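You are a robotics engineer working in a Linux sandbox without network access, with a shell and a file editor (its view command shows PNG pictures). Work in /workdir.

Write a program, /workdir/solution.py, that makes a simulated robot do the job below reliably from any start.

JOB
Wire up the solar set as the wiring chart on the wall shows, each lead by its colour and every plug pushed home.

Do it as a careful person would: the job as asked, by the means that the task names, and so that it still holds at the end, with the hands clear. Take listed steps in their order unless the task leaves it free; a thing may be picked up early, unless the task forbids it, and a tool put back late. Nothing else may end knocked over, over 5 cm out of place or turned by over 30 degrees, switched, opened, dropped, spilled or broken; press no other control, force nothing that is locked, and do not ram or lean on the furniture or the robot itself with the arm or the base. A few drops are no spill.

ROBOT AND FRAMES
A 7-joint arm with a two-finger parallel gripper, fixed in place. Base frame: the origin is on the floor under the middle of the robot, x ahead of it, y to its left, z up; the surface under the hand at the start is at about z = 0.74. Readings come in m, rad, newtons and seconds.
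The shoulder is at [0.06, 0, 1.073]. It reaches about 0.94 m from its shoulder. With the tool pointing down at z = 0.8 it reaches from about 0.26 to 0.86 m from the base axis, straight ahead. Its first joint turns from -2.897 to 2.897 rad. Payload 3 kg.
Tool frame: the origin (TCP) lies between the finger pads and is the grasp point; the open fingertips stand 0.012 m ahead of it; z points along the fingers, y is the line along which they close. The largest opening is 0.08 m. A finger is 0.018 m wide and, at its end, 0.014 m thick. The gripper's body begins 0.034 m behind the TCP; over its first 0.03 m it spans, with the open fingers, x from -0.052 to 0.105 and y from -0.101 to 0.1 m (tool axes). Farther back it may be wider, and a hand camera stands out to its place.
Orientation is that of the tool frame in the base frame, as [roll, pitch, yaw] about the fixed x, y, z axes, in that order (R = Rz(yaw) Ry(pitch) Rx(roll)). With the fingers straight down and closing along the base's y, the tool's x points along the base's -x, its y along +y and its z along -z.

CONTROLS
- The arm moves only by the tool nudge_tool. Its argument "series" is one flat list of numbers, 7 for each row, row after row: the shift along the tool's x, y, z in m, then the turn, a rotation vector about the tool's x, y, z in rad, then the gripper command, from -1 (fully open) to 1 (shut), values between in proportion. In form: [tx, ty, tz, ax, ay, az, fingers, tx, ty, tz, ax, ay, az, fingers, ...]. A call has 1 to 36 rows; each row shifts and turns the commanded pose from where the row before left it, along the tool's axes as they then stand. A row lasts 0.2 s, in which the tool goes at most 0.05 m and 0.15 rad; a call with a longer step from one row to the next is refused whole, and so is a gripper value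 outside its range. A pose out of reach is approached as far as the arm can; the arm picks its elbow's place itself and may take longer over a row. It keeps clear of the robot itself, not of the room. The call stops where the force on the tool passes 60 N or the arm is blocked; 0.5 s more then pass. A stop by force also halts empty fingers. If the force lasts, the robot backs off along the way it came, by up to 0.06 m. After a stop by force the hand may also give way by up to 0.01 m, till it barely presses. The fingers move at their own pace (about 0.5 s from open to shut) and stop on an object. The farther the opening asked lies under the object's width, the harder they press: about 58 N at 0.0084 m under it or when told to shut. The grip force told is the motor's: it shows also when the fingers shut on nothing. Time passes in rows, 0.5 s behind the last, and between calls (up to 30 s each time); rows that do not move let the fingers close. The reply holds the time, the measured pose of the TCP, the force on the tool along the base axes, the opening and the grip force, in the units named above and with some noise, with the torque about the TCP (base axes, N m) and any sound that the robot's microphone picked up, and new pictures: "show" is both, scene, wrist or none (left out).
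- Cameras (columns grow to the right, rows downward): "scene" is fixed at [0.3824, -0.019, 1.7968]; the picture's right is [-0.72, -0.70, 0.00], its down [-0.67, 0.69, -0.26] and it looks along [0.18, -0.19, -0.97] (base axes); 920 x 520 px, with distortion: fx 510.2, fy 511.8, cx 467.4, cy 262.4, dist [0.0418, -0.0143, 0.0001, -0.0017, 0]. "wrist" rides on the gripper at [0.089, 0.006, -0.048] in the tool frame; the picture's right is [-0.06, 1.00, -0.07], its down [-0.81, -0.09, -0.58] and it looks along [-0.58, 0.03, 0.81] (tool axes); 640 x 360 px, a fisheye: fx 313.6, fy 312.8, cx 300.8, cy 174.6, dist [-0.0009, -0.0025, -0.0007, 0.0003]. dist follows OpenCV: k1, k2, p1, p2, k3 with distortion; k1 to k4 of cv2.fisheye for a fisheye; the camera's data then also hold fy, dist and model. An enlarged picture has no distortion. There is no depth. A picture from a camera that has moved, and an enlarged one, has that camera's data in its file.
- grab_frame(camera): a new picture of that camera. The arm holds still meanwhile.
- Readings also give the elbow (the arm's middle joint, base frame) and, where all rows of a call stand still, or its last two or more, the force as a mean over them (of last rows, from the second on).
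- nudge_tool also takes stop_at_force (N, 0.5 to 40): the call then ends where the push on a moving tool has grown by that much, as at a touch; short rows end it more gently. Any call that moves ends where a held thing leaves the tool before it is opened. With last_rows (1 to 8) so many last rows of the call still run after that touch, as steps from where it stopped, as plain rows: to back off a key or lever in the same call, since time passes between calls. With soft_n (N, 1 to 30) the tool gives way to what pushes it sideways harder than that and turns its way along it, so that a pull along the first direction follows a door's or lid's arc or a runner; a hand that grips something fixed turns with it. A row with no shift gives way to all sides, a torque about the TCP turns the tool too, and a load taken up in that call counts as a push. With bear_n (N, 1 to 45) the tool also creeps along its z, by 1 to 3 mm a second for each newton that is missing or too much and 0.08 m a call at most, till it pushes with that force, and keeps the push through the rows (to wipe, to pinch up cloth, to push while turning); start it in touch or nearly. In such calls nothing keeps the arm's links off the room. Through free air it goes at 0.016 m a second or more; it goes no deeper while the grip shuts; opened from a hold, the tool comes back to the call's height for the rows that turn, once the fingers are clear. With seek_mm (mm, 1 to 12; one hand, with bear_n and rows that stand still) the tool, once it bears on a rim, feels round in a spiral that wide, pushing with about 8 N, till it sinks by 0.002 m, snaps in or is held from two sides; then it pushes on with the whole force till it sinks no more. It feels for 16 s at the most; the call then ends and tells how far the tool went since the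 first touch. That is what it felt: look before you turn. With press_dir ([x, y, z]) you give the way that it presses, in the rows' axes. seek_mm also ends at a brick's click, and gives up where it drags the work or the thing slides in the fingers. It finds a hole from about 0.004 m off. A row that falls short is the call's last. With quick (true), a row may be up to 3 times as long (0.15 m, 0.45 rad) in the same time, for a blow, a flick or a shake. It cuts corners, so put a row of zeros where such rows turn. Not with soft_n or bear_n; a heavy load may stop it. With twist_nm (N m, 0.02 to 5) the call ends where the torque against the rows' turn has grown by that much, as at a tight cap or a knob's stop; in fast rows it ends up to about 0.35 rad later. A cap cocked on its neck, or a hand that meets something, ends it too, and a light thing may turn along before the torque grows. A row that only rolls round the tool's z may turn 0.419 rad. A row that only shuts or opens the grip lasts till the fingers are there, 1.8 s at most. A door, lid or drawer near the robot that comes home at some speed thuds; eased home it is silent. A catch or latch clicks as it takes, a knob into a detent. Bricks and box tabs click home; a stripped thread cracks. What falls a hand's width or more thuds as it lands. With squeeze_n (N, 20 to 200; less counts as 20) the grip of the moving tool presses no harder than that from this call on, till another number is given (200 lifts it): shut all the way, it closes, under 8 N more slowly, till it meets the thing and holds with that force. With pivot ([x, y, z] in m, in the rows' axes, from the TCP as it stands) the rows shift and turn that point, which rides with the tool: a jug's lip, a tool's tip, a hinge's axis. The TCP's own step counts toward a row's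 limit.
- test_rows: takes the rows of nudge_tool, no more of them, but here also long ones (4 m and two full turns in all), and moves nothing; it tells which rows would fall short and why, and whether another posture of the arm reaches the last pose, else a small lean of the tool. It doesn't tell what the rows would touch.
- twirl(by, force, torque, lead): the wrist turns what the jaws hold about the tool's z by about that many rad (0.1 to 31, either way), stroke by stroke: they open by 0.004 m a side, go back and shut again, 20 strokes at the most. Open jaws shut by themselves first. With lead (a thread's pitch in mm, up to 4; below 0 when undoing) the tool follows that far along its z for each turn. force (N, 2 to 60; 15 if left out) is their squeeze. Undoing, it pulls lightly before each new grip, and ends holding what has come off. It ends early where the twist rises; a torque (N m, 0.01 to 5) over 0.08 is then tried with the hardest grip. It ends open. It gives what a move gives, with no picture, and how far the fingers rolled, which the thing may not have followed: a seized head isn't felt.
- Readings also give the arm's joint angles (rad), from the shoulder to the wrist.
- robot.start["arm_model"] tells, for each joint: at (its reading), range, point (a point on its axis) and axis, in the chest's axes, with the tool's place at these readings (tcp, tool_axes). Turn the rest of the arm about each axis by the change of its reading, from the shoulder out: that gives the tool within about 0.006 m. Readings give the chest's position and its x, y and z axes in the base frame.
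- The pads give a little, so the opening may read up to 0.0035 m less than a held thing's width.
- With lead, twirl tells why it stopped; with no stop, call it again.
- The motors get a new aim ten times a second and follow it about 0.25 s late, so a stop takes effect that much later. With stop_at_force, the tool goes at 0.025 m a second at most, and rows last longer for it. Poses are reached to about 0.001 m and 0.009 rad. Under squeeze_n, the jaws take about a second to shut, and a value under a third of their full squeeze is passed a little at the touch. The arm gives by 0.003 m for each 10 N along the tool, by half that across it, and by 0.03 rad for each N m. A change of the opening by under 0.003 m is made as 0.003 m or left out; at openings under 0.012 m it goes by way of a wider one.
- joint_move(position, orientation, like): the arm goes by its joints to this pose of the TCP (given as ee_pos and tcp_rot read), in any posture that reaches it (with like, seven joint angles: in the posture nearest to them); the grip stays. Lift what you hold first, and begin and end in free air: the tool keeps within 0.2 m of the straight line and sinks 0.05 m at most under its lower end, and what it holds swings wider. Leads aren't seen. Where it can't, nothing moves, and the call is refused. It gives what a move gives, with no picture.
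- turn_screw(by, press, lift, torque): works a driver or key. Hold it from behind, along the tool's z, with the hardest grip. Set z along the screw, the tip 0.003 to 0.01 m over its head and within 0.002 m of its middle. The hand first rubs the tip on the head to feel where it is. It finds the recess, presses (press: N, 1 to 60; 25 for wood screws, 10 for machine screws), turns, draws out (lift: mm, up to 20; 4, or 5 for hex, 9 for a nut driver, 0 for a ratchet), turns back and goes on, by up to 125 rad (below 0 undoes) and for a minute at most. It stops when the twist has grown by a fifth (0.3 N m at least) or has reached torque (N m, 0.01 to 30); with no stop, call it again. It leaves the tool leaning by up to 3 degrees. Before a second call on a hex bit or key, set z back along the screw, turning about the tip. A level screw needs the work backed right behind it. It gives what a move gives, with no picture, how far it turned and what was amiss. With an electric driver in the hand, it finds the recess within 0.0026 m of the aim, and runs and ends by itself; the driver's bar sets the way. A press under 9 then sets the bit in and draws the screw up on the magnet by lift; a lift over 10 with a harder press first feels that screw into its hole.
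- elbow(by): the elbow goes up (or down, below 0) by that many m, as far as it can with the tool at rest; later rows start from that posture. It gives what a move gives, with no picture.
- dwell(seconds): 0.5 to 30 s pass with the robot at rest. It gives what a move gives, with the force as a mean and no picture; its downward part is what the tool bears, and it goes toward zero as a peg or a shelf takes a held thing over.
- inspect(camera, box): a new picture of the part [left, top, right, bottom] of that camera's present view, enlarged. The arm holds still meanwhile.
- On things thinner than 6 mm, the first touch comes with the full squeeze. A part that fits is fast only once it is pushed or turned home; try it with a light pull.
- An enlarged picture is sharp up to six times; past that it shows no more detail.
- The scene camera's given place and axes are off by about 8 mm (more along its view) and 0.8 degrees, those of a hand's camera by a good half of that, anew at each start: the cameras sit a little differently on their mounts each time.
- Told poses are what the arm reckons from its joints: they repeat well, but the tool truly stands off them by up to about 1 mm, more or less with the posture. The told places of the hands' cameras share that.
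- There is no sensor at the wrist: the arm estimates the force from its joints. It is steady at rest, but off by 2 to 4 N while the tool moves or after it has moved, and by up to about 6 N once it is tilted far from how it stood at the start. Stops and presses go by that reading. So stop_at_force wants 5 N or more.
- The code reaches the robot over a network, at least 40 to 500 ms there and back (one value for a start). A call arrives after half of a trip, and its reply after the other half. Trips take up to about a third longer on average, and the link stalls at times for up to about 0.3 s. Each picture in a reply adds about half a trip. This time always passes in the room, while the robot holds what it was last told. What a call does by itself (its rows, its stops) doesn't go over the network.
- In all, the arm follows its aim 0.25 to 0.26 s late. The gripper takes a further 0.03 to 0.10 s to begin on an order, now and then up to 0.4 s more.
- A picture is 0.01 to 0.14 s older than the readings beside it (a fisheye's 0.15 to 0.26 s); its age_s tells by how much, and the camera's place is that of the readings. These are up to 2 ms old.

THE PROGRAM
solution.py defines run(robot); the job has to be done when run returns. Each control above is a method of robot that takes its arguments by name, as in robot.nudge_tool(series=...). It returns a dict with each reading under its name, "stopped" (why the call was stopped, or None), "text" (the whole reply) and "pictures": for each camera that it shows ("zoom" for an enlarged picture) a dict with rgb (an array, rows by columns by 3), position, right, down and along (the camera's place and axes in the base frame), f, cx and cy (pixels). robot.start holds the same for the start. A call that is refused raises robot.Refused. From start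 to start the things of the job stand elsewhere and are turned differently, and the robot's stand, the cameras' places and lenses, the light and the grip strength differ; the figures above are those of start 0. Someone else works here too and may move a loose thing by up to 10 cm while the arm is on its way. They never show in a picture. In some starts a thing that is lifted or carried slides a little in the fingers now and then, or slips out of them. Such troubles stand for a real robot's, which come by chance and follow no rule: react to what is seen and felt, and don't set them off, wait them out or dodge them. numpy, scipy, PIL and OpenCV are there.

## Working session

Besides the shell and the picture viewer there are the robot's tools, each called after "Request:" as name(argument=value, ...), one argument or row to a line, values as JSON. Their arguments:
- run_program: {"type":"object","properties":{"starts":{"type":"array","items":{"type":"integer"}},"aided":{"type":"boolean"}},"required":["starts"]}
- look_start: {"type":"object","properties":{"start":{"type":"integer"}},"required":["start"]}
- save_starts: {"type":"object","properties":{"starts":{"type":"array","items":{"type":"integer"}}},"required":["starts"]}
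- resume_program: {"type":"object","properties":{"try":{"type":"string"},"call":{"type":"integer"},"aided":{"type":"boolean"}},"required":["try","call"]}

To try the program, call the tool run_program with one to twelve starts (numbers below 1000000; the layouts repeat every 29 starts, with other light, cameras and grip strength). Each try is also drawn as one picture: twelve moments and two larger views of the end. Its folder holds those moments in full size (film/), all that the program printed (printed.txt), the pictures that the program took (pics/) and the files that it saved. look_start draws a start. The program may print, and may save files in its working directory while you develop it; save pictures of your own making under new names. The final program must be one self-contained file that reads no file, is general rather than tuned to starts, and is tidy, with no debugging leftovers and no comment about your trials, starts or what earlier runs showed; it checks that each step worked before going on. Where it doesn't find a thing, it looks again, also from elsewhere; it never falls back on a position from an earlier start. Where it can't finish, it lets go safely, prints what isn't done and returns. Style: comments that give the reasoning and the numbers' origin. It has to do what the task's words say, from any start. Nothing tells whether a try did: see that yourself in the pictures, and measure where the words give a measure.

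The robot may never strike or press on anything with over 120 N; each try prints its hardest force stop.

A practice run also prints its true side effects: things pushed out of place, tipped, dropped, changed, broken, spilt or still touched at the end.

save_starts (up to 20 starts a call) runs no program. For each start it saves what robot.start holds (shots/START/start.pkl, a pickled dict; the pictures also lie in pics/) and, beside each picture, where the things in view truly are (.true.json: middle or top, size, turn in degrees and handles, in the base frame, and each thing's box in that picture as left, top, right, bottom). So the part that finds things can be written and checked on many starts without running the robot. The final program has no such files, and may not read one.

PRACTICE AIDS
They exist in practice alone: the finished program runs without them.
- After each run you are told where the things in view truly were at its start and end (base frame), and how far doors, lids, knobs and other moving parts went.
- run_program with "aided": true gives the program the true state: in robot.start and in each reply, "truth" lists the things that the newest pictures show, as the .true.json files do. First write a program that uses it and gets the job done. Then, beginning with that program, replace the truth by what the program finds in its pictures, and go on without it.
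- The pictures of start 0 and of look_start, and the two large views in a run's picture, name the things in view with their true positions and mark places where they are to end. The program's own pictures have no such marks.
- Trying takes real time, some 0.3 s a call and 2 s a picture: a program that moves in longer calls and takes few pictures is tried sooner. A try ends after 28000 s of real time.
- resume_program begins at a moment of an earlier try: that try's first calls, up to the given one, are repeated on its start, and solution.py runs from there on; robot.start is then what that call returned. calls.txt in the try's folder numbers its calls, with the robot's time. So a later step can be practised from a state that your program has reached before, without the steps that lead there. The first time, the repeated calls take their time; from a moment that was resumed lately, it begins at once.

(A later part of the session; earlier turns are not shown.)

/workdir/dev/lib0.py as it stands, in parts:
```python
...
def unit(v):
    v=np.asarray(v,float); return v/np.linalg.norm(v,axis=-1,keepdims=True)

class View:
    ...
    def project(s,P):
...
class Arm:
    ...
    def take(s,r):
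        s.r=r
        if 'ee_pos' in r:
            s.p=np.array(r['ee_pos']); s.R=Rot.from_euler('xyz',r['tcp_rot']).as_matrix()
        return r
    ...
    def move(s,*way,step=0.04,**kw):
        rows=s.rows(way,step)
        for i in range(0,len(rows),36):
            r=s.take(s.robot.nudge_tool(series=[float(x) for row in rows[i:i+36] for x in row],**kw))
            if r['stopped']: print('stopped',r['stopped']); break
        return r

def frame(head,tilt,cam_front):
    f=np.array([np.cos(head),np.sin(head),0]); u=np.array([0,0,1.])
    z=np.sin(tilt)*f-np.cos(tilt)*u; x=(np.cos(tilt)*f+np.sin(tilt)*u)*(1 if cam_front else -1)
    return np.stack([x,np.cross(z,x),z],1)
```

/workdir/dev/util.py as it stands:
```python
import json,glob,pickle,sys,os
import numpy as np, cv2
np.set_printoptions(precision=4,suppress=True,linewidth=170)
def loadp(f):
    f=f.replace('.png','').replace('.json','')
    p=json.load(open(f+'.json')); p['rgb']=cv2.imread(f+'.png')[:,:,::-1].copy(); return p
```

```bash
cd /workdir/dev && cat >> lib0.py <<'EOF'

def skew(a): return np.array([[0,-a[2],a[1]],[a[2],0,-a[0]],[-a[1],a[0],0]])
class Kin:
    def __init__(s,start):
        m=start['arm_model']; C=np.array(start['chest axes']).T; c=np.array(start['chest position'])
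        s.q0=np.array(m['at']); s.lo,s.hi=np.array(m['range']).T
        s.pt=np.array(m['point'])@C.T+c; s.ax=unit(np.array(m['axis'])@C.T)
        s.tcp=C@np.array(m['tcp'])+c; s.R0=C@np.array(m['tool_axes']).T
        s.K=np.array([skew(a) for a in s.ax]); s.K2=s.K@s.K
    def fk(s,q):
        d=q-s.q0; E=np.eye(3)+np.sin(d)[:,None,None]*s.K+(1-np.cos(d))[:,None,None]*s.K2
        R=np.eye(3); t=np.zeros(3); P=np.empty((7,3)); A=np.empty((7,3))
        for i in range(7):
            P[i]=R@s.pt[i]+t; A[i]=R@s.ax[i]; R=R@E[i]; t=P[i]-R@s.pt[i]
        return R@s.tcp+t,R@s.R0,P,A
    def ik(s,p,R,q,n=60,m=0.05):
        q=np.array(q,float)
        for _ in range(n):
            tp,tR,P,A=s.fk(q); e=np.r_[p-tp,0.3*cv2.Rodrigues(R@tR.T)[0][:,0]]
            if np.linalg.norm(e)<2e-4: break
            J=np.r_[np.cross(A,tp-P).T,0.3*A.T]
            dq=J.T@np.linalg.solve(J@J.T+1e-3*np.eye(6),e); dq*=min(1,0.3/abs(dq).max())
            q=np.clip(q+dq,s.lo+m,s.hi-m)
        return q,np.linalg.norm(e)
EOF
python3 - <<'EOF'
from util import *; from lib0 import *
B=pickle.load(open('bench.pkl','rb')); D=np.radians
for i in (0,1,8,11,15,16):
    d=pickle.load(open(f'/workdir/shots/{i}/start.pkl','rb')); K=Kin(d); a,o=B[i]
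    f=np.array([np.cos(a),np.sin(a),0]); l=np.array([-f[1],f[0],0]); o=np.r_[o,0.785]
    for y in (0.33,-0.33):
      p=o+l*y-f*0.022
      for t,cf in ((20,0),(25,0),(45,1),(55,1)):
        res=[]
        for roll in (0,-15):
            R=Rot.from_rotvec(f*D(roll)).as_matrix()@frame(a,D(t),cf)
            best=min((K.ik(p,R,[np.arctan2(p[1],p[0]-.06),0.7,0,1.7,0,0.8,q7],n=200) for q7 in ((0,) if not cf else (-3,2))),key=lambda x:x[1])
            res.append(best)
        print(i,y,t,cf,res[0][0].round(2),round(res[0][1],4),round(res[1][1],4))
EOF
```

```text
0 0.33 20 0 [ 0.45  0.55 -0.15  2.33 -0.01 -0.08  0.24] 0.0001 0.0
0 0.33 25 0 [ 0.5   0.58 -0.19  2.36  0.01 -0.21  0.25] 0.0002 0.0
0 0.33 45 1 [ 0.81  0.79 -0.48  2.42  0.01 -0.53 -2.66] 0.0767 0.0166
0 0.33 55 1 [ 1.16  1.06 -0.79  2.45  0.01 -0.53 -2.29] 0.1585 0.0861
0 -0.33 20 0 [-0.95  1.08  0.33  1.26 -0.02  0.61 -0.91] 0.0001 0.0
0 -0.33 25 0 [-1.01  1.08  0.4   1.31  0.01  0.52 -0.97] 0.0002 0.0
0 -0.33 45 1 [-1.13  1.12  0.56  1.41  0.59  0.32  1.53] 0.0 0.0001
0 -0.33 55 1 [-1.29  1.22  0.77  1.42  0.69  0.27  1.28] 0.0001 0.0001
1 0.33 20 0 [ 2.04  0.62 -0.17  2.18 -0.02  0.01  0.31] 0.0 0.0
1 0.33 25 0 [ 2.1   0.64 -0.23  2.22 -0.01 -0.12  0.33] 0.0001 0.0
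1 0.33 45 1 [ 2.4   0.85 -0.51  2.27  0.02 -0.53 -2.6 ] 0.0318 0.0
1 0.33 55 1 [ 2.71  1.11 -0.81  2.29  0.01 -0.53 -2.22] 0.1052 0.0499
1 -0.33 20 0 [ 0.65  1.07  0.31  1.28 -0.02  0.58 -0.84] 0.0001 0.0001
1 -0.33 25 0 [ 0.59  1.07  0.38  1.34  0.01  0.48 -0.9 ] 0.0001 0.0
1 -0.33 45 1 [0.45 1.11 0.57 1.44 0.6  0.25 1.57] 0.0002 0.0002
1 -0.33 55 1 [0.28 1.24 0.81 1.45 0.69 0.18 1.29] 0.0001 0.0001
8 0.33 20 0 [ 1.17  0.91 -0.13  1.58 -0.01  0.32  0.33] 0.0 0.0
8 0.33 25 0 [ 1.21  0.91 -0.18  1.63 -0.02  0.19  0.36] 0.0001 0.0001
8 0.33 45 1 [ 1.45  1.03 -0.45  1.74  0.01 -0.28 -2.6 ] 0.0 0.0
8 0.33 55 1 [ 1.56  1.15 -0.56  1.73  0.18 -0.48 -2.59] 0.0 0.0
8 -0.33 20 0 [ 0.12  1.49  0.22  0.47 -0.    0.9  -0.67] 0.0079 0.0002
8 -0.33 25 0 [ 0.08  1.45  0.28  0.57  0.    0.79 -0.72] 0.0002 0.0
8 -0.33 45 1 [-0.02  1.31  0.39  0.98  0.51  0.33  1.89] 0.0002 0.0
8 -0.33 55 1 [-0.15  1.38  0.66  1.02  0.6   0.21  1.59] 0.0001 0.0002
11 0.33 20 0 [ 1.14  0.86 -0.13  1.67 -0.01  0.28  0.3 ] 0.0 0.0
11 0.33 25 0 [ 1.18  0.87 -0.17  1.72 -0.01  0.15  0.33] 0.0001 0.0001
11 0.33 45 1 [ 1.41  0.99 -0.42  1.81  0.02 -0.34 -2.64] 0.0 0.0001
11 0.33 55 1 [ 1.52  1.11 -0.54  1.8   0.14 -0.53 -2.6 ] 0.0034 0.0
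11 -0.33 20 0 [ 0.09  1.49  0.23  0.47 -0.    0.91 -0.71] 0.0112 0.0001
11 -0.33 25 0 [ 0.06  1.5   0.29  0.47 -0.    0.84 -0.75] 0.0028 0.0001
11 -0.33 45 1 [-0.04  1.33  0.39  0.93  0.5   0.38  1.88] 0.0001 0.0001
11 -0.33 55 1 [-0.17  1.39  0.64  0.98  0.59  0.26  1.58] 0.0001 0.0002
15 0.33 20 0 [ 1.88  0.72 -0.12  1.97 -0.01  0.12  0.24] 0.0001 0.0
15 0.33 25 0 [ 1.92  0.73 -0.16  2.01 -0.01 -0.02  0.26] 0.0 0.0
15 0.33 45 1 [ 2.13  0.87 -0.36  2.08  0.05 -0.52 -2.77] 0.0001 0.0
15 0.33 55 1 [ 2.38  1.06 -0.64  2.08  0.01 -0.53 -2.45] 0.0753 0.018
15 -0.33 20 0 [ 0.75  1.41  0.27  0.62 -0.02  0.88 -0.8 ] 0.0002 0.0001
15 -0.33 25 0 [ 0.68  1.33  0.33  0.81 -0.    0.72 -0.85] 0.0001 0.0001
15 -0.33 45 1 [0.59 1.27 0.44 1.06 0.53 0.39 1.75] 0.0001 0.0002
15 -0.33 55 1 [0.46 1.34 0.67 1.1  0.62 0.31 1.48] 0.0 0.0001
16 0.33 20 0 [ 1.21  0.82 -0.11  1.75 -0.01  0.23  0.26] 0.0 0.0
16 0.33 25 0 [ 1.24  0.83 -0.15  1.8  -0.01  0.1   0.28] 0.0001 0.0001
16 0.33 45 1 [ 1.46  0.95 -0.38  1.89  0.02 -0.39 -2.7 ] 0.0001 0.0001
16 0.33 55 1 [ 1.63  1.1  -0.58  1.88  0.05 -0.53 -2.52] 0.0258 0.0
16 -0.33 20 0 [ 0.16  1.49  0.23  0.47  0.    0.9  -0.74] 0.0168 0.0002
16 -0.33 25 0 [ 0.13  1.5   0.3   0.47  0.    0.84 -0.79] 0.0087 0.0001
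16 -0.33 45 1 [0.04 1.37 0.38 0.85 0.49 0.44 1.87] 0.0001 0.0001
16 -0.33 55 1 [-0.08  1.41  0.62  0.91  0.58  0.33  1.59] 0.0001 0.0
```

```bash
cd /workdir/dev && cat > ex2.py <<'EOF'
import pickle
def run(robot):
    a=Arm(robot); D=np.radians; log=[]
    def rec(r,tag):
        for k,p in r['pictures'].items(): log.append(dict(tag=tag,cam=k,pic=p,p=a.p.copy(),R=a.R.copy(),opening=a.r.get('opening')))
    def still(n=1,**kw): return a.take(robot.nudge_tool(series=[0,0,0,0,0,0,a.grip]*n,**kw))
    sc=View(robot.start['pictures']['scene'])
    a.move(([0.45,-0.1,1.15],frame(0,0,0)))
    P=np.array([0.45,-0.25,1.25]); c=P+[0,0.07,0]
    y=unit(c-sc.pos)*-1; z=unit(np.array([0,-1.,0])-y*(-y[1])); x=np.cross(y,z)
    if x[0]>0: x,y=-x,-y
    R=np.stack([x,y,z],1)
    for k,rz in enumerate((0,-np.pi/2,1.5)):
        a.move((P,R@Rot.from_rotvec([0,0,rz]).as_matrix())); still()
        u=sc.project(a.p-a.R[:,2]*0.08)
        rec(robot.inspect(camera='scene',box=[int(u[0]-130),int(u[1]-130),int(u[0]+130),int(u[1]+130)]),'hand')
    a.move((P,R)); a.move(([0.45,-0.1,1.1],frame(0,0,0)))
    yaw=D(5.6); f=np.array([np.cos(yaw),np.sin(yaw),0]); l=np.array([-f[1],f[0],0]); o=np.array([0.655,-0.149,0.739]); u=np.array([0,0,1.])
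    B=lambda x,y,z:o+x*f+y*l+z*u
    for x,y,z,h,t,ro in ((-.13,.3,.13,0,15,0),(-.15,.2,.13,-35,10,0),(-.13,.1,.16,30,0,0),(-.10,0,.09,0,22,0),(-.15,0,.16,0,5,20),(-.15,-.1,.14,35,15,0),(-.13,-.15,.14,-35,10,0),(-.15,-.2,.14,0,20,-20),(-.1,-.3,.09,0,22,0)):
        r=a.move((B(x,y,z),Rot.from_rotvec(f*D(ro)).as_matrix()@frame(yaw+D(h),D(t),0))); e1=a.p-B(x,y,z)
        r=still(show='wrist'); rec(r,'survey'); print(e1.round(4),(a.p-B(x,y,z)).round(4),r['joint angles'],r['contact_force'])
        r=robot.inspect(camera='wrist',box=[120,20,500,340]); rec(r,'surveyz')
    print({k:v for k,v in r.items() if k not in('pictures','truth')})
    # plug close-ups
    for c,h in (((0.476,0.2),-7),((0.579,-0.343),16)):
        for t,back,z in ((22,0.0,0.10),(0,-0.02,0.06),(-15,-0.05,0.07)):
            d=np.array([np.cos(D(h)),np.sin(D(h)),0])
            a.move((np.array([*c,0.739+0.12]),frame(D(h),0,0)))
            a.move((np.array([*c,0.739+z])-d*back,frame(D(h),D(t),0))); r=still(show='wrist'); rec(r,'plug')
            q=View(r['pictures']['wrist']).project([*c,0.746])
            rec(robot.inspect(camera='wrist',box=[int(q[0]-80),int(q[1]-80),int(q[0]+80),int(q[1]+80)]),'plugz')
    # touch
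    a.grip=1.
    a.move((B(-.15,0,.12),frame(yaw,0,0))); a.move((B(-.15,0,.04),frame(yaw,0,0))); r=still(3,show='wrist'); rec(r,'shut')
    rec(robot.inspect(camera='wrist',box=[220,220,360,360]),'shutz')
    r=a.move((B(-.15,0,0.0),frame(yaw,0,0)),step=0.002,stop_at_force=6); print(r['text'])
    r=still(3); print(r['text'])
    r=still(3); print(r['text'])
    a.move((B(-.15,0,.12),frame(yaw,0,0)))
    pickle.dump(log,open('log.pkl','wb'))
EOF
cat lib0.py ex2.py > ../solution.py
```

```text
(no output)
```

Request:
run_program(
  starts=[0],
  aided=true,
)

```text
start 0: the program ran to its end; ended at 93 s after 71 calls; force stops 1, the hardest at 97 N; side effects: none; picture: runs/005_start0/film.png
truly, at the start (base frame, m): yellow lead middle [0.425, 0.013, 0.742]; yellow plug middle [0.476, 0.2, 0.746], turned -97.0 degrees; yellow plug middle [0.582, -0.084, 0.746], turned -52.0 degrees; red lead middle [0.482, -0.335, 0.742]; red plug middle [0.512, -0.544, 0.746], turned -129.0 degrees; red plug middle [0.668, -0.255, 0.746], turned -113.0 degrees; white lead middle [0.545, -0.457, 0.742]; white plug middle [0.579, -0.343, 0.746], turned -74.0 degrees; white plug middle [0.637, -0.484, 0.746], turned -18.0 degrees; green lead middle [0.468, 0.002, 0.742]; green plug middle [0.534, -0.015, 0.746], turned -20.0 degrees; green plug middle [0.529, 0.12, 0.746], turned -42.0 degrees
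truly, at the end (base frame, m): yellow lead middle [0.425, 0.013, 0.742]; yellow plug middle [0.476, 0.2, 0.746], turned -97.0 degrees; yellow plug middle [0.582, -0.084, 0.746], turned -52.0 degrees; red lead middle [0.482, -0.335, 0.742]; red plug middle [0.512, -0.544, 0.746], turned -129.0 degrees; red plug middle [0.668, -0.255, 0.746], turned -113.0 degrees; white lead middle [0.545, -0.457, 0.742]; white plug middle [0.579, -0.343, 0.746], turned -74.0 degrees; white plug middle [0.637, -0.484, 0.746], turned -18.0 degrees; green lead middle [0.468, 0.002, 0.742]; green plug middle [0.534, -0.015, 0.746], turned -20.0 degrees; green plug middle [0.529, 0.12, 0.746], turned -42.0 degrees
01  0.0005  0.0006] [-1.534, 0.394, 0.935, 2.361, -0.133, 0.483, -1.241] [0.5, -1.3, 0.7]
[-0.0001 -0.0005 -0.0001] [ 0.0002 -0.0004 -0.0002] [-0.953, 0.335, 0.356, 2.264, -0.237, 0.396, 0.096] [0.1, -0.8, 0.3]
[ 0.0001  0.0005 -0.0004] [-0.0002  0.0001 -0.0003] [-0.871, 0.374, 0.084, 2.313, -0.81, -0.042, -0.136] [1.2, 0.4, 1.0]
[0.0004 0.0009 0.0002] [-0.0003  0.0001  0.    ] [-1.391, 0.859, 0.682, 1.796, -0.398, 0.44, -0.703] [1.7, -1.3, 0.5]
{'stopped': None, 'text': '1.30 times; it has an f, cx and cy of its own', '1.30 times; it has an f, cx and cy of its own': ''}
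stopped stopped in row 3: the force on the tool passed its limit at 97 N (the readings are from after the stop); the commanded pose is now the measured one
stopped stopped in row 16: the force on the tool changed by as much as was asked; the commanded pose now lies on the row's line, as far along as the tool got
time_s: 88.8
ee_pos: [0.5064, -0.1642, 0.7517]
tcp_rot: [3.14, 0.002, -3.047]
contact_force: [0.4, -1.4, 0.2]
torque: [0.03, 0.12, -0.05]
opening: 0.0
grip_force: 40.6
joint angles: [-0.768, 0.524, 0.318, 2.398, -0.579, 0.286, -0.024]
elbow: [0.2411, -0.1379, 1.307]
joints allow a turn about the tool's z of: [3.316, -4.014]
chest position: [-0.0, -0.0, 1.0729]
chest axes: [[1.0, 0.0, 0.0], [0.0, 1.0, 0.0], [0.0, 0.0, 1.0]]
stops so far: 1, the hardest at 97 N
stopped in row 16: the force on the tool changed by as much as was asked; the commanded pose now lies on the row's line, as far along as the tool got
time_s: 90.1
ee_pos: [0.5064, -0.1642, 0.7517]
tcp_rot: [3.14, 0.002, -3.047]
contact_force: [0.5, -1.4, 0.0]
mean force: [0.37, -1.26, 0.08]
torque: [0.05, 0.13, -0.06]
opening: 0.0
grip_force: 40.5
joint angles: [-0.768, 0.524, 0.318, 2.398, -0.579, 0.284, -0.024]
elbow: [0.2402, -0.1381, 1.307]
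joints allow a turn about the tool's z of: [3.316, -4.014]
chest position: [-0.0, -0.0, 1.0729]
chest axes: [[1.0, 0.0, 0.0], [0.0, 1.0, 0.0], [0.0, 0.0, 1.0]]
stops so far: 1, the hardest at 97 N
time_s: 91.3
ee_pos: [0.5064, -0.1642, 0.7517]
tcp_rot: [3.14, 0.002, -3.047]
contact_force: [0.4, -1.2, -0.1]
mean force: [0.41, -1.28, -0.07]
torque: [0.04, 0.13, -0.05]
opening: 0.0
grip_force: 40.6
joint angles: [-0.768, 0.524, 0.318, 2.398, -0.579, 0.284, -0.024]
elbow: [0.2402, -0.1381, 1.307]
joints allow a turn about the tool's z of: [3.316, -4.014]
chest position: [-0.0, -0.0, 1.0729]
chest axes: [[1.0, 0.0, 0.0], [0.0, 1.0, 0.0], [0.0, 0.0, 1.0]]
stops so far: 1, the hardest at 97 N
```

```bash
cd /workdir/runs; d=$(ls -d 0*_start0 | tail -1); ls $d; grep -v "chest\|elbow" $d/printed.txt | cut -c1-300
```

```text
calls.txt
film
film.png
log.pkl
pics
printed.txt
solution.py
[ 0.0006  0.0006 -0.0006] [ 0.0005  0.0006 -0.0005] [-0.553, 0.152, 0.738, 2.646, -0.77, 0.168, 0.82] [0.7, -0.4, 1.2]
[-0.0002  0.0002  0.0006] [-0.0001  0.0002  0.0005] [-0.649, 0.038, 0.693, 2.714, -0.436, 0.276, 0.963] [0.9, -0.6, -0.5]
[ 0.     -0.0004 -0.0003] [ 0.0001 -0.0004 -0.0003] [-0.782, 0.054, 0.639, 2.531, -0.059, 0.567, -0.712] [0.8, -1.6, 0.8]
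[-0.0005 -0.0003  0.0004] [-0.0006 -0.      0.0006] [-0.88, 0.401, 0.503, 2.525, -0.045, -0.075, -0.492] [-0.8, -0.3, 2.0]
[ 0.0006  0.0003 -0.0001] [0.0005 0.     0.0001] [-1.491, 0.248, 1.044, 2.41, 0.199, 0.723, -0.688] [0.6, -0.6, 0.1]
[0.0004 0.0006 0.0006] [-0.0001  0.0005  0.0006] [-1.534, 0.394, 0.935, 2.361, -0.133, 0.483, -1.241] [0.5, -1.3, 0.7]
[-0.0001 -0.0005 -0.0001] [ 0.0002 -0.0004 -0.0002] [-0.953, 0.335, 0.356, 2.264, -0.237, 0.396, 0.096] [0.1, -0.8, 0.3]
[ 0.0001  0.0005 -0.0004] [-0.0002  0.0001 -0.0003] [-0.871, 0.374, 0.084, 2.313, -0.81, -0.042, -0.136] [1.2, 0.4, 1.0]
[0.0004 0.0009 0.0002] [-0.0003  0.0001  0.    ] [-1.391, 0.859, 0.682, 1.796, -0.398, 0.44, -0.703] [1.7, -1.3, 0.5]
{'stopped': None, 'text': '1.30 times; it has an f, cx and cy of its own', '1.30 times; it has an f, cx and cy of its own': ''}
stopped stopped in row 3: the force on the tool passed its limit at 97 N (the readings are from after the stop); the commanded pose is now the measured one
stopped stopped in row 16: the force on the tool changed by as much as was asked; the commanded pose now lies on the row's line, as far along as the tool got
time_s: 88.8
ee_pos: [0.5064, -0.1642, 0.7517]
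tcp_rot: [3.14, 0.002, -3.047]
contact_force: [0.4, -1.4, 0.2]
torque: [0.03, 0.12, -0.05]
opening: 0.0
grip_force: 40.6
joint angles: [-0.768, 0.524, 0.318, 2.398, -0.579, 0.286, -0.024]
joints allow a turn about the tool's z of: [3.316, -4.014]
stops so far: 1, the hardest at 97 N
stopped in row 16: the force on the tool changed by as much as was asked; the commanded pose now lies on the row's line, as far along as the tool got
time_s: 90.1
ee_pos: [0.5064, -0.1642, 0.7517]
tcp_rot: [3.14, 0.002, -3.047]
contact_force: [0.5, -1.4, 0.0]
mean force: [0.37, -1.26, 0.08]
torque: [0.05, 0.13, -0.06]
opening: 0.0
grip_force: 40.5
joint angles: [-0.768, 0.524, 0.318, 2.398, -0.579, 0.284, -0.024]
joints allow a turn about the tool's z of: [3.316, -4.014]
stops so far: 1, the hardest at 97 N
time_s: 91.3
ee_pos: [0.5064, -0.1642, 0.7517]
tcp_rot: [3.14, 0.002, -3.047]
contact_force: [0.4, -1.2, -0.1]
mean force: [0.41, -1.28, -0.07]
torque: [0.04, 0.13, -0.05]
opening: 0.0
grip_force: 40.6
joint angles: [-0.768, 0.524, 0.318, 2.398, -0.579, 0.284, -0.024]
joints allow a turn about the tool's z of: [3.316, -4.014]
stops so far: 1, the hardest at 97 N
```

```bash
cd /workdir/dev && grep -n -i "stop\|force" ../runs/005_start0/calls.txt | cut -c1-200; python3 - <<'EOF'
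from util import *; from lib0 import *
L=pickle.load(open('../runs/005_start0/log.pkl','rb'))
H=[e for e in L if e['tag']=='hand']; ims=[]
for e,ax in zip(H,(0,1,1)):
    v=View(e['pic']); res=0.0005
    a,z=np.meshgrid(np.arange(-0.14,0.14,res),np.arange(-0.24,0.04,res))
    P=np.zeros(a.shape+(3,)); P[...,ax]=a; P[...,2]=z
    uv=v.project(P@e['R'].T+e['p']).astype(np.float32)
    print((v.pos-e['p'])@e['R'])
    im=cv2.remap(v.rgb,uv[...,0],uv[...,1],cv2.INTER_LINEAR)[:,:,::-1].copy()
    im=(255*(im/255.)**0.7).astype(np.uint8)
    for k in range(0,560,40):
        o=im.copy(); cv2.line(o,(k,0),(k,560),(0,255,0),1); cv2.line(o,(0,k),(560,k),(0,255,0),1); im=cv2.addWeighted(im,.7,o,.3,0)
        cv2.putText(im,str(k//2-140),(k,555),0,.35,(0,255,255)); cv2.putText(im,str(k//2-240),(0,k),0,.35,(0,255,255))
    ims.append(im[:560,:560])
cv2.imwrite('../tmp/m.jpg',np.hstack(ims))
ims=[cv2.resize(e['pic']['rgb'][::-1,::-1,::-1],(400,400)) for e in L if e['tag'] in('plugz','shutz')]+[cv2.resize(e['pic']['rgb'][::-1,::-1,::-1][:,140:500],(400,400)) for e in L if e['tag']=='shut']
cv2.imwrite('../tmp/m2.jpg',np.vstack([np.hstack(ims[:4]),np.hstack(ims[4:])]))
EOF
```

```text
[ 0.0015 -0.594  -0.0693]
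[ 0.5943  0.0001 -0.0656]
[-0.5924 -0.0428 -0.0669]
```

View /workdir/tmp/m.jpg

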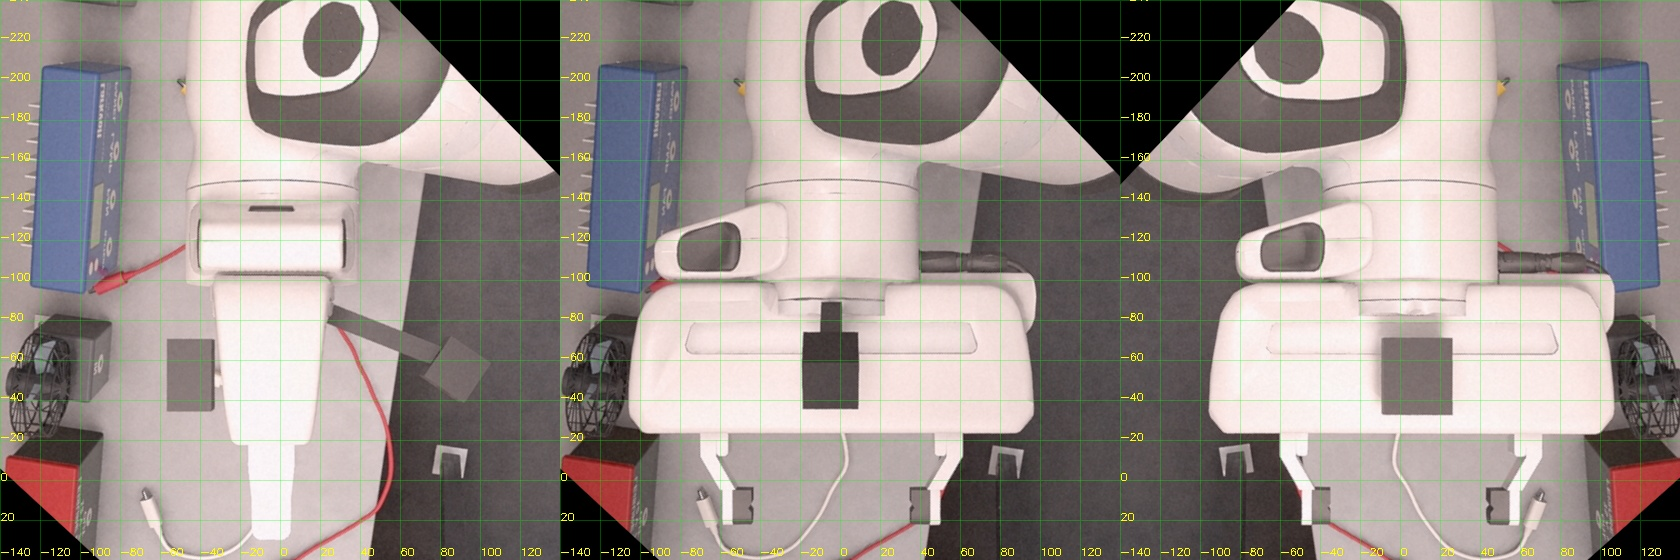

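View /workdir/tmp/m2.jpg

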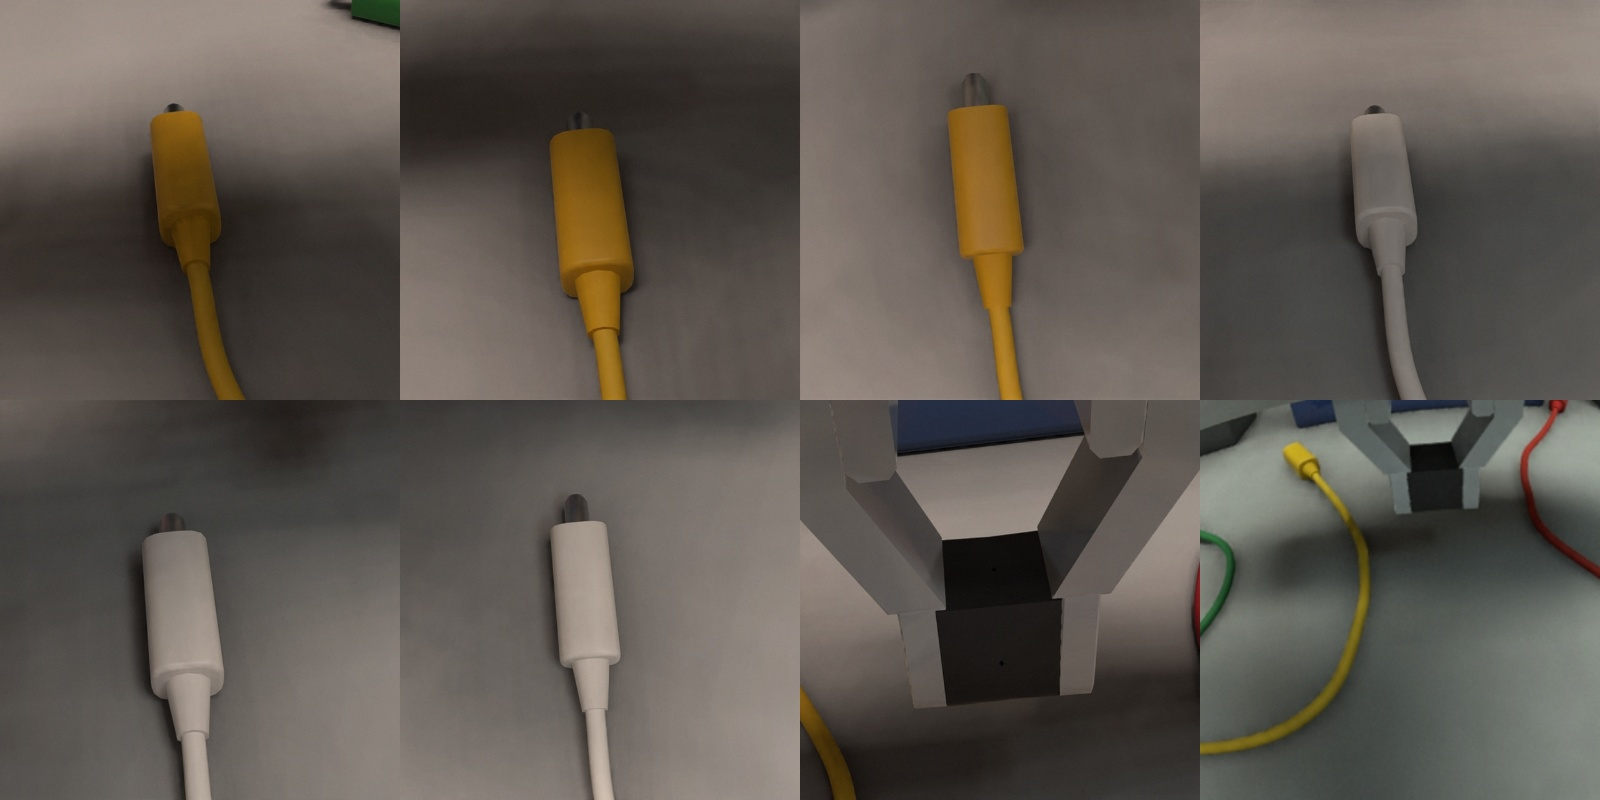

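```bash
cd /workdir/dev && cat >> lib0.py <<'EOF'

from scipy.optimize import least_squares
from scipy import ndimage
UP=np.array([0,0,1.])
def sample(v,P,img=None):
    uv=v.project(P).astype(np.float32)
    return cv2.remap((v.rgb if img is None else img).astype(np.float32),uv[...,0],uv[...,1],cv2.INTER_LINEAR)
def find_rings(v,c,fwd,halfw,halfh=0.04,R0=0.0087):
    l=np.cross(UP,fwd); res=0.001
    a,b=np.meshgrid(np.arange(-halfw,halfw,res),np.arange(-halfh,halfh,res))
    P=c+a[...,None]*l+b[...,None]*UP
    g=sample(v,P).min(2)
    best=None
    for s in (0.8,0.9,1.0,1.12,1.25):
        r=np.hypot(*np.meshgrid(*[np.arange(-13,14)*res]*2))/(R0*s)
        T=cv2.GaussianBlur(((r>0.38)&(r<1)).astype(np.float32),(0,0),0.7)
        m=cv2.matchTemplate(g,T,cv2.TM_CCOEFF_NORMED)
        if best is None: best=m; bs=np.full_like(m,s)
        else: bs[m>best]=s; best=np.maximum(best,m)
    out=[]
    for i,j in zip(*np.nonzero((best>0.65)&(best==ndimage.maximum_filter(best,15)))):
        q=P[i+13,j+13].copy(); rad=R0*bs[i,j]
        th=np.linspace(0,2*np.pi,48,endpoint=False); d=np.cos(th)[:,None]*l+np.sin(th)[:,None]*UP
        for _ in range(3):
            rr=np.linspace(0.7,1.25,45)*rad
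            pr=sample(v,q+d[:,None]*rr[None,:,None]).mean(2)
            gr=np.maximum(-np.gradient(pr,axis=1),0); gr=np.maximum(gr-0.5*gr.max(1,keepdims=True),0)+1e-9
            e=(gr*rr).sum(1)/gr.sum(1)
            A=np.c_[np.ones(48),np.cos(th),np.sin(th),np.cos(2*th),np.sin(2*th)]
            k=np.linalg.lstsq(A,e,rcond=None)[0]; rad=k[0]; q=q+k[1]*l+k[2]*UP
        rms=np.std(A@k-e)
        out.append(dict(p=q,r=rad,rms=rms,score=best[i,j],ell=k[3:]/rad,uv=v.project(q)))
    return out
EOF
cat > ba0.py <<'EOF'
from util import *; from lib0 import *
L=pickle.load(open('../runs/005_start0/log.pkl','rb')); D=np.radians
yaw=D(5.6); f=np.array([np.cos(yaw),np.sin(yaw),0]); l=np.cross(UP,f); o=np.array([0.655,-0.149,0.775])
S0=np.array([[.6187,.1759,.775],[.633,.0226,.775],[.646,-.0889,.775],[.65,-.129,.775],[.654,-.169,.775],[.658,-.2095,.775],[.6705,-.322,.775],[.687,-.473,.775]])
for tag in ('survey','surveyz'):
    obs=[]
    for n,e in enumerate([e for e in L if e['tag']==tag]):
        v=View(e['pic'])
        for r in find_rings(v,o,f,0.42):
            k=np.argmin(np.linalg.norm(S0-r['p'],axis=1))
            if r['rms']<0.00025 and np.linalg.norm(S0[k]-r['p'])<0.02 and unit(r['p']-v.pos)@f>0.6: obs.append((n,k,v,e,r))
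    print(len(obs))
    def res(x):
        out=[]
        for n,k,v,e,r in obs:
            pos=v.pos+e['R']@x[:3]; d=Rot.from_rotvec(e['R']@x[3:6]).apply(unit(r['p']-v.pos))
            w=x[6:].reshape(-1,3)[k]-pos; out.append((w-d*(w@d))*1000)
        return np.r_[np.concatenate(out),x[:3]/0.005*.3,x[3:6]/0.008*.3]
    s=least_squares(res,np.r_[np.zeros(6),S0.ravel()],x_scale=0.001)
    x=s.x; print(tag,x[:3]*1000,np.degrees(x[3:6]),'rms',s.fun[:-6].std(), 'sd',np.sqrt(np.diag(np.linalg.inv(s.jac.T@s.jac)))[:9]*300)
    S=x[6:].reshape(-1,3); print(np.c_[S,(S-o)@f,(S-o)@l])
    e=obs[0][3]; print('cam in tool',(obs[0][2].pos-e['p'])@e['R']+x[:3])
    print(np.array([r['r']*((S[k]-v.pos-e['R']@x[:3])@f)/((r['p']-v.pos)@f)*1000 for n,k,v,e,r in obs]).round(2))
    print(np.linalg.norm(s.fun[:-6].reshape(-1,3),axis=1).round(2))
    np.save('x_'+tag,x)
EOF
python3 ba0.py
```

```text
43
survey [  6.0839  -1.6824 -12.9486] [-0.0651 -0.0465 -0.1715] rms 0.12993136408384168 sd [0.2619 0.276  0.3718 0.6551 1.0354 0.703  2.3306 0.7339 1.3482]
[[ 0.6153  0.1766  0.7785 -0.0078  0.3279]
 [ 0.6325  0.0228  0.7781 -0.0056  0.1732]
 [ 0.6448 -0.0869  0.7781 -0.0041  0.0628]
 [ 0.6495 -0.1297  0.7782 -0.0036  0.0198]
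 [ 0.6543 -0.1724  0.7781 -0.003  -0.0232]
 [ 0.6593 -0.215   0.7781 -0.0022 -0.0661]
 [ 0.6719 -0.3246  0.778  -0.0003 -0.1764]
 [ 0.6892 -0.4785  0.7783  0.0019 -0.3313]]
cam in tool [ 0.0955  0.0042 -0.06  ]
[8.88 8.86 8.9  8.93 8.93 8.87 8.86 8.92 8.85 8.87 8.93 8.84 8.89 8.9  8.96 8.87 8.86 8.88 8.92 9.03 9.01 8.95 8.89 8.82 8.91 8.96 8.97 8.86 8.94 8.94 8.93 8.95 8.89
 8.9  8.91 8.93 8.92 8.89 8.82 8.9  8.94 8.93 8.85]
[0.09 0.35 0.26 0.09 0.09 0.31 0.21 0.14 0.02 0.21 0.06 0.1  0.19 0.18 0.25 0.29 0.24 0.29 0.33 0.27 0.3  0.16 0.23 0.24 0.31 0.25 0.27 0.41 0.1  0.04 0.08 0.04 0.13
 0.11 0.16 0.26 0.29 0.19 0.23 0.4  0.2  0.11 0.25]
30
surveyz [  6.2605  -2.3493 -12.6282] [-0.1109 -0.0454 -0.2028] rms 0.11893429618653548 sd [3.3697e-01 5.5069e-01 5.0551e-01 1.2390e+00 1.3805e+00 1.3369e+00 1.1355e+08 2.2997e+07 6.1611e+07]
[[ 8.0494  1.6822 -3.2551  7.5378  1.1009]
 [ 0.6326  0.0228  0.7781 -0.0056  0.1731]
 [ 0.6447 -0.087   0.7781 -0.0042  0.0627]
 [ 0.6495 -0.1297  0.7781 -0.0035  0.0198]
 [ 0.654  -0.1724  0.7783 -0.0032 -0.0232]
 [ 0.6593 -0.215   0.7781 -0.0022 -0.0661]
 [ 0.672  -0.3248  0.778  -0.0002 -0.1767]
 [ 0.6896 -0.4787  0.7781  0.0023 -0.3315]]
cam in tool [ 0.0957  0.0035 -0.0597]
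[301.01   8.9    8.93   8.89   8.93   8.97   8.91   8.89   8.91   8.94   8.87   8.89   8.91   8.96   8.98   8.92   8.94   8.93   8.93   8.93   8.91   8.93   8.95   8.89
   8.93   9.1    8.92   8.88   8.88   8.93]
[0.   0.21 0.07 0.32 0.25 0.21 0.1  0.04 0.11 0.2  0.15 0.14 0.09 0.15 0.19 0.11 0.2  0.23 0.2  0.3  0.28 0.14 0.01 0.11 0.28 0.28 0.27 0.26 0.36 0.26]
```

```bash
cd /workdir/dev && cat > ex3.py <<'EOF'
import pickle
def run(robot):
    np.set_printoptions(precision=4,suppress=True,linewidth=170)
    a=Arm(robot); D=np.radians; log=[]
    def rec(r,tag):
        for k,p in r['pictures'].items(): log.append(dict(tag=tag,cam=k,pic=p,p=a.p.copy(),R=a.R.copy(),opening=a.r.get('opening'),truth=r.get('truth')))
    def still(n=1,**kw): return a.take(robot.nudge_tool(series=[0,0,0,0,0,0,a.grip]*n,**kw))
    def zoom(tag): rec(robot.inspect(camera='wrist',box=[220,190,380,350]),tag)
    S=np.array([[.6153,.1766,.7785],[.6325,.0228,.7781],[.6448,-.0869,.7781],[.6495,-.1297,.7782]])
    yaw=D(6.43); f=np.array([np.cos(yaw),np.sin(yaw),0]); l=np.cross(UP,f); Bm=np.stack([f,l,UP],1); zt=0.7395
    def plug(r,name,near):
        return min((t for t in r['truth'] if t['name']==name),key=lambda t:np.linalg.norm(np.array(t['centre'][:2])-near[:2]))
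    r=robot.start
    for near,k,t,off in (((0.476,0.2),0,27,(0,0)),((0.582,-0.084),2,27,(0.0,0.0))):
        T=plug(r,'yellow plug',np.array(near)); print(T)
        h=D(T['yaw']+90); d=np.array([np.cos(h),np.sin(h),0]); front=np.array(T['centre'])+d*0.016
        G=front-d*0.026; G[2]=zt+0.016; R=frame(h,D(t),0); dz=G[2]-zt-0.0063
        a.grip=0.3
        a.move((G+UP*0.08,R)); r=a.move((G+UP*0.01,R),step=0.015); print(r['joint angles']);r=a.move((G,R),step=0.005,stop_at_force=8); print(a.p-G,r['contact_force'])
        a.grip=1; r=still(2); print(r['opening'],r['grip_force'],r['contact_force']); zoom('held')
        a.move((G+UP*0.04,R),step=0.015); zoom('lift')
        R=frame(yaw,D(t),0); H=S[k]-f*0.026+UP*dz+l*off[0]+UP*off[1]
        a.move((H-f*0.05,R),step=0.02); a.move((H-f*0.014,R),step=0.01); r=a.move((H-f*0.014,R),show='wrist'); zoom('pre'); print(plug(r,'yellow plug',S[k]),r['joint angles'])
        F0=np.array(still(3)['mean force'])
        for i in range(30):
            r=a.take(robot.nudge_tool(series=[*map(float,R.T@f*0.001),0,0,0,1]+[0,0,0,0,0,0,1]*2))
            F=(np.array(r.get('mean force',r['contact_force']))-F0)@Bm
            print(i,((a.p-H)@Bm*1000).round(1),F.round(1),(np.array(r['torque'])@Bm).round(2),r['opening'],r['stopped'],[x for x in r['text'].split('\n') if 'sound' in x or 'click' in x or 'hear' in x])
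            if abs(F[0])>32: break
        zoom('in')
        r=a.take(robot.nudge_tool(series=[*map(float,R.T@f*-0.005),0,0,0,1]+[0,0,0,0,0,0,1]*2)); print(((a.p-H)@Bm*1000).round(1),r['text'])
        a.grip=0.45; r=still(2,show='wrist'); print(plug(r,'yellow plug',S[k]))
        a.move((H-f*0.02+UP*0.05,R),step=0.01); r=a.move((H-f*0.05+UP*0.10,frame(yaw,0,0)),show='both'); print(plug(r,'yellow plug',S[k])); zoom('after')
    pickle.dump(log,open('log.pkl','wb'))
EOF
cat lib0.py ex3.py > ../solution.py
```

```text
(no output)
```

Request:
run_program(
  starts=[0],
  aided=true,
)

```text
start 0: the program crashed; ended at 13 s after 11 calls; force stops 0; side effects: solar yellow lead a is still touched; picture: runs/006_start0/film.png
truly, at the start (base frame, m): yellow lead middle [0.425, 0.013, 0.742]; yellow plug middle [0.476, 0.2, 0.746], turned -97.0 degrees; yellow plug middle [0.582, -0.084, 0.746], turned -52.0 degrees; red lead middle [0.482, -0.335, 0.742]; red plug middle [0.512, -0.544, 0.746], turned -129.0 degrees; red plug middle [0.668, -0.255, 0.746], turned -113.0 degrees; white lead middle [0.545, -0.457, 0.742]; white plug middle [0.579, -0.343, 0.746], turned -74.0 degrees; white plug middle [0.637, -0.484, 0.746], turned -18.0 degrees; green lead middle [0.468, 0.002, 0.742]; green plug middle [0.534, -0.015, 0.746], turned -20.0 degrees; green plug middle [0.529, 0.12, 0.746], turned -42.0 degrees
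truly, at the end (base frame, m): 
{'name': 'yellow plug', 'centre': [0.476, 0.2, 0.746], 'size': [0.013, 0.013, 0.048], 'yaw': -97.0, 'tilt': 90, 'foot_top_z': [0.739, 0.752]}
[-0.761, 0.88, 1.073, 2.51, -2.079, 0.888, 2.073]
[ 0.     -0.0004 -0.0009] [0.8, -0.1, 0.4]
0.0116 58.2 [0.7, 0.0, 0.6]
Traceback (most recent call last):
  File "solution.py", line 154, in run
    a.move((H-f*0.05,R),step=0.02); a.move((H-f*0.014,R),step=0.01); r=a.move((H-f*0.014,R),show='wrist'); zoom('pre'); print(plug(r,'yellow plug',S[k]),r['joint angles'])
                                                                                                                              ~~~~^^^^^^^^^^^^^^^^^^^^^^
  File "solution.py", line 143, in plug
    return min((t for t in r['truth'] if t['name']==name),key=lambda t:np.linalg.norm(np.array(t['centre'][:2])-near[:2]))
ValueError: min() iterable argument is empty
```

```bash
cd /workdir/runs; d=$(ls -d 0*_start0 | tail -1); grep -v "chest\|elbow" $d/printed.txt | cut -c1-200 | head -70; cd ../dev; python3 - <<EOF
from util import *
L=pickle.load(open('../runs/$d/log.pkl','rb'))
ims=[cv2.resize(e['pic']['rgb'][::-1,::-1,::-1],(360,360)) for e in L]
cv2.imwrite('../tmp/m2.jpg',np.vstack([np.hstack(ims[:5]),np.hstack(ims[5:])]))
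EOF
```

```text
{'name': 'yellow plug', 'centre': [0.476, 0.2, 0.746], 'size': [0.013, 0.013, 0.048], 'yaw': -97.0, 'tilt': 90, 'foot_top_z': [0.739, 0.752]}
[-0.761, 0.88, 1.073, 2.51, -2.079, 0.888, 2.073]
[ 0.     -0.0004 -0.0009] [0.8, -0.1, 0.4]
0.0116 58.2 [0.7, 0.0, 0.6]
Traceback (most recent call last):
  File "solution.py", line 154, in run
    a.move((H-f*0.05,R),step=0.02); a.move((H-f*0.014,R),step=0.01); r=a.move((H-f*0.014,R),show='wrist'); zoom('pre'); print(plug(r,'yellow plug',S[k]),r['joint angles'])
                                                                                                                              ~~~~^^^^^^^^^^^^^^^^^^^^^^
  File "solution.py", line 143, in plug
    return min((t for t in r['truth'] if t['name']==name),key=lambda t:np.linalg.norm(np.array(t['centre'][:2])-near[:2]))
ValueError: min() iterable argument is emptyTraceback (most recent call last):
  File "<stdin>", line 2, in <module>
FileNotFoundError: [Errno 2] No such file or directory: '../runs/006_start0/log.pkl'
```

View /workdir/tmp/m2.jpg

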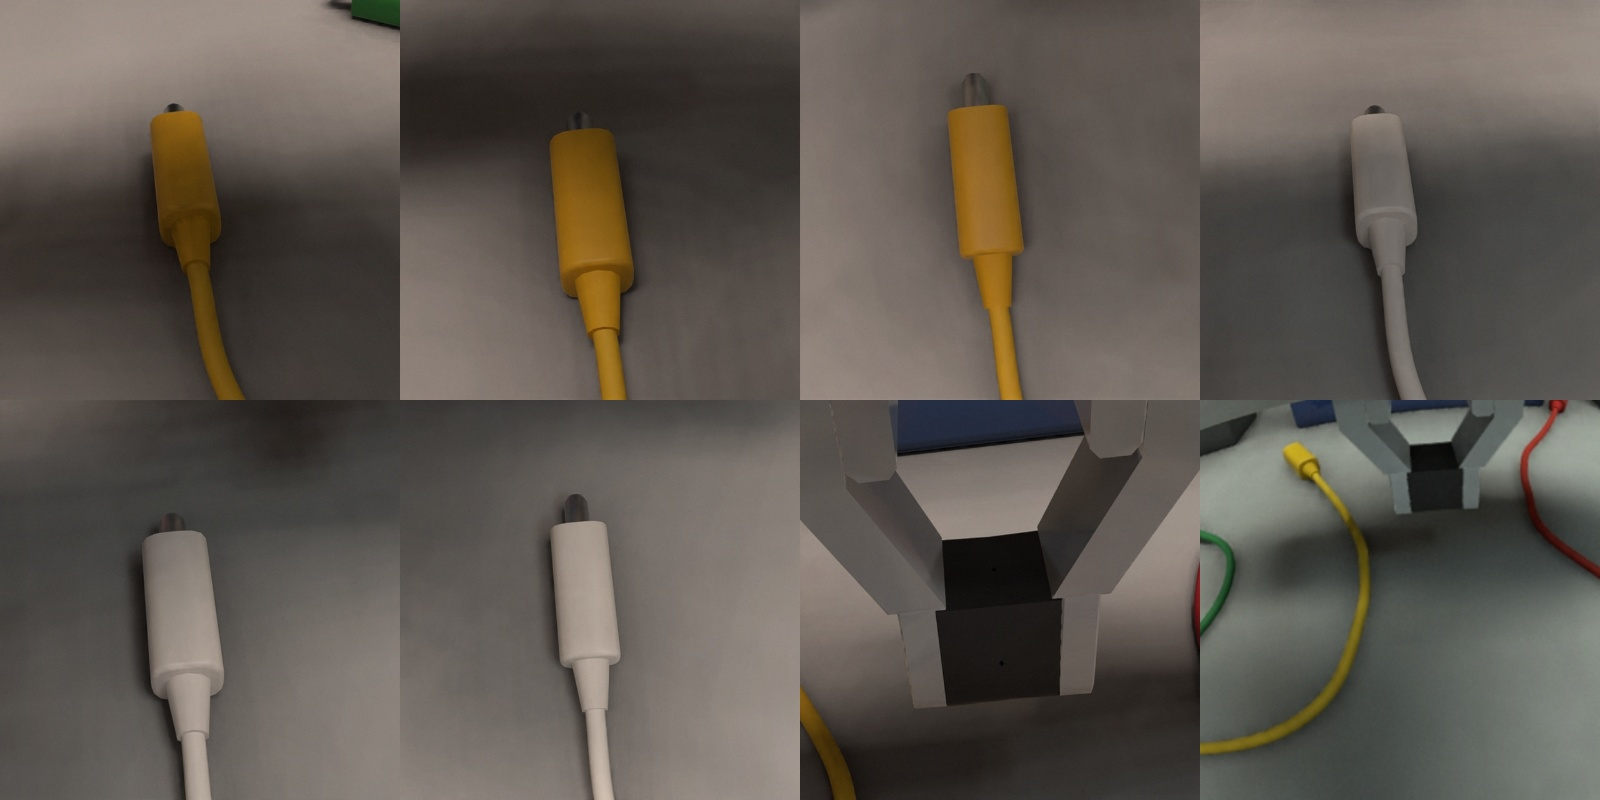

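```bash
cd /workdir/dev && sed -i "s/key=lambda t:np.linalg.norm(np.array(t\['centre'\]\[:2\])-near\[:2\]))/key=lambda t:np.linalg.norm(np.array(t['centre'][:2])-near[:2]),default=len(r['truth']))/; s/T=plug(r,'yellow plug'/T=plug(robot.start,'yellow plug'/" ex3.py && cat lib0.py ex3.py > ../solution.py
```

```text
(no output)
```

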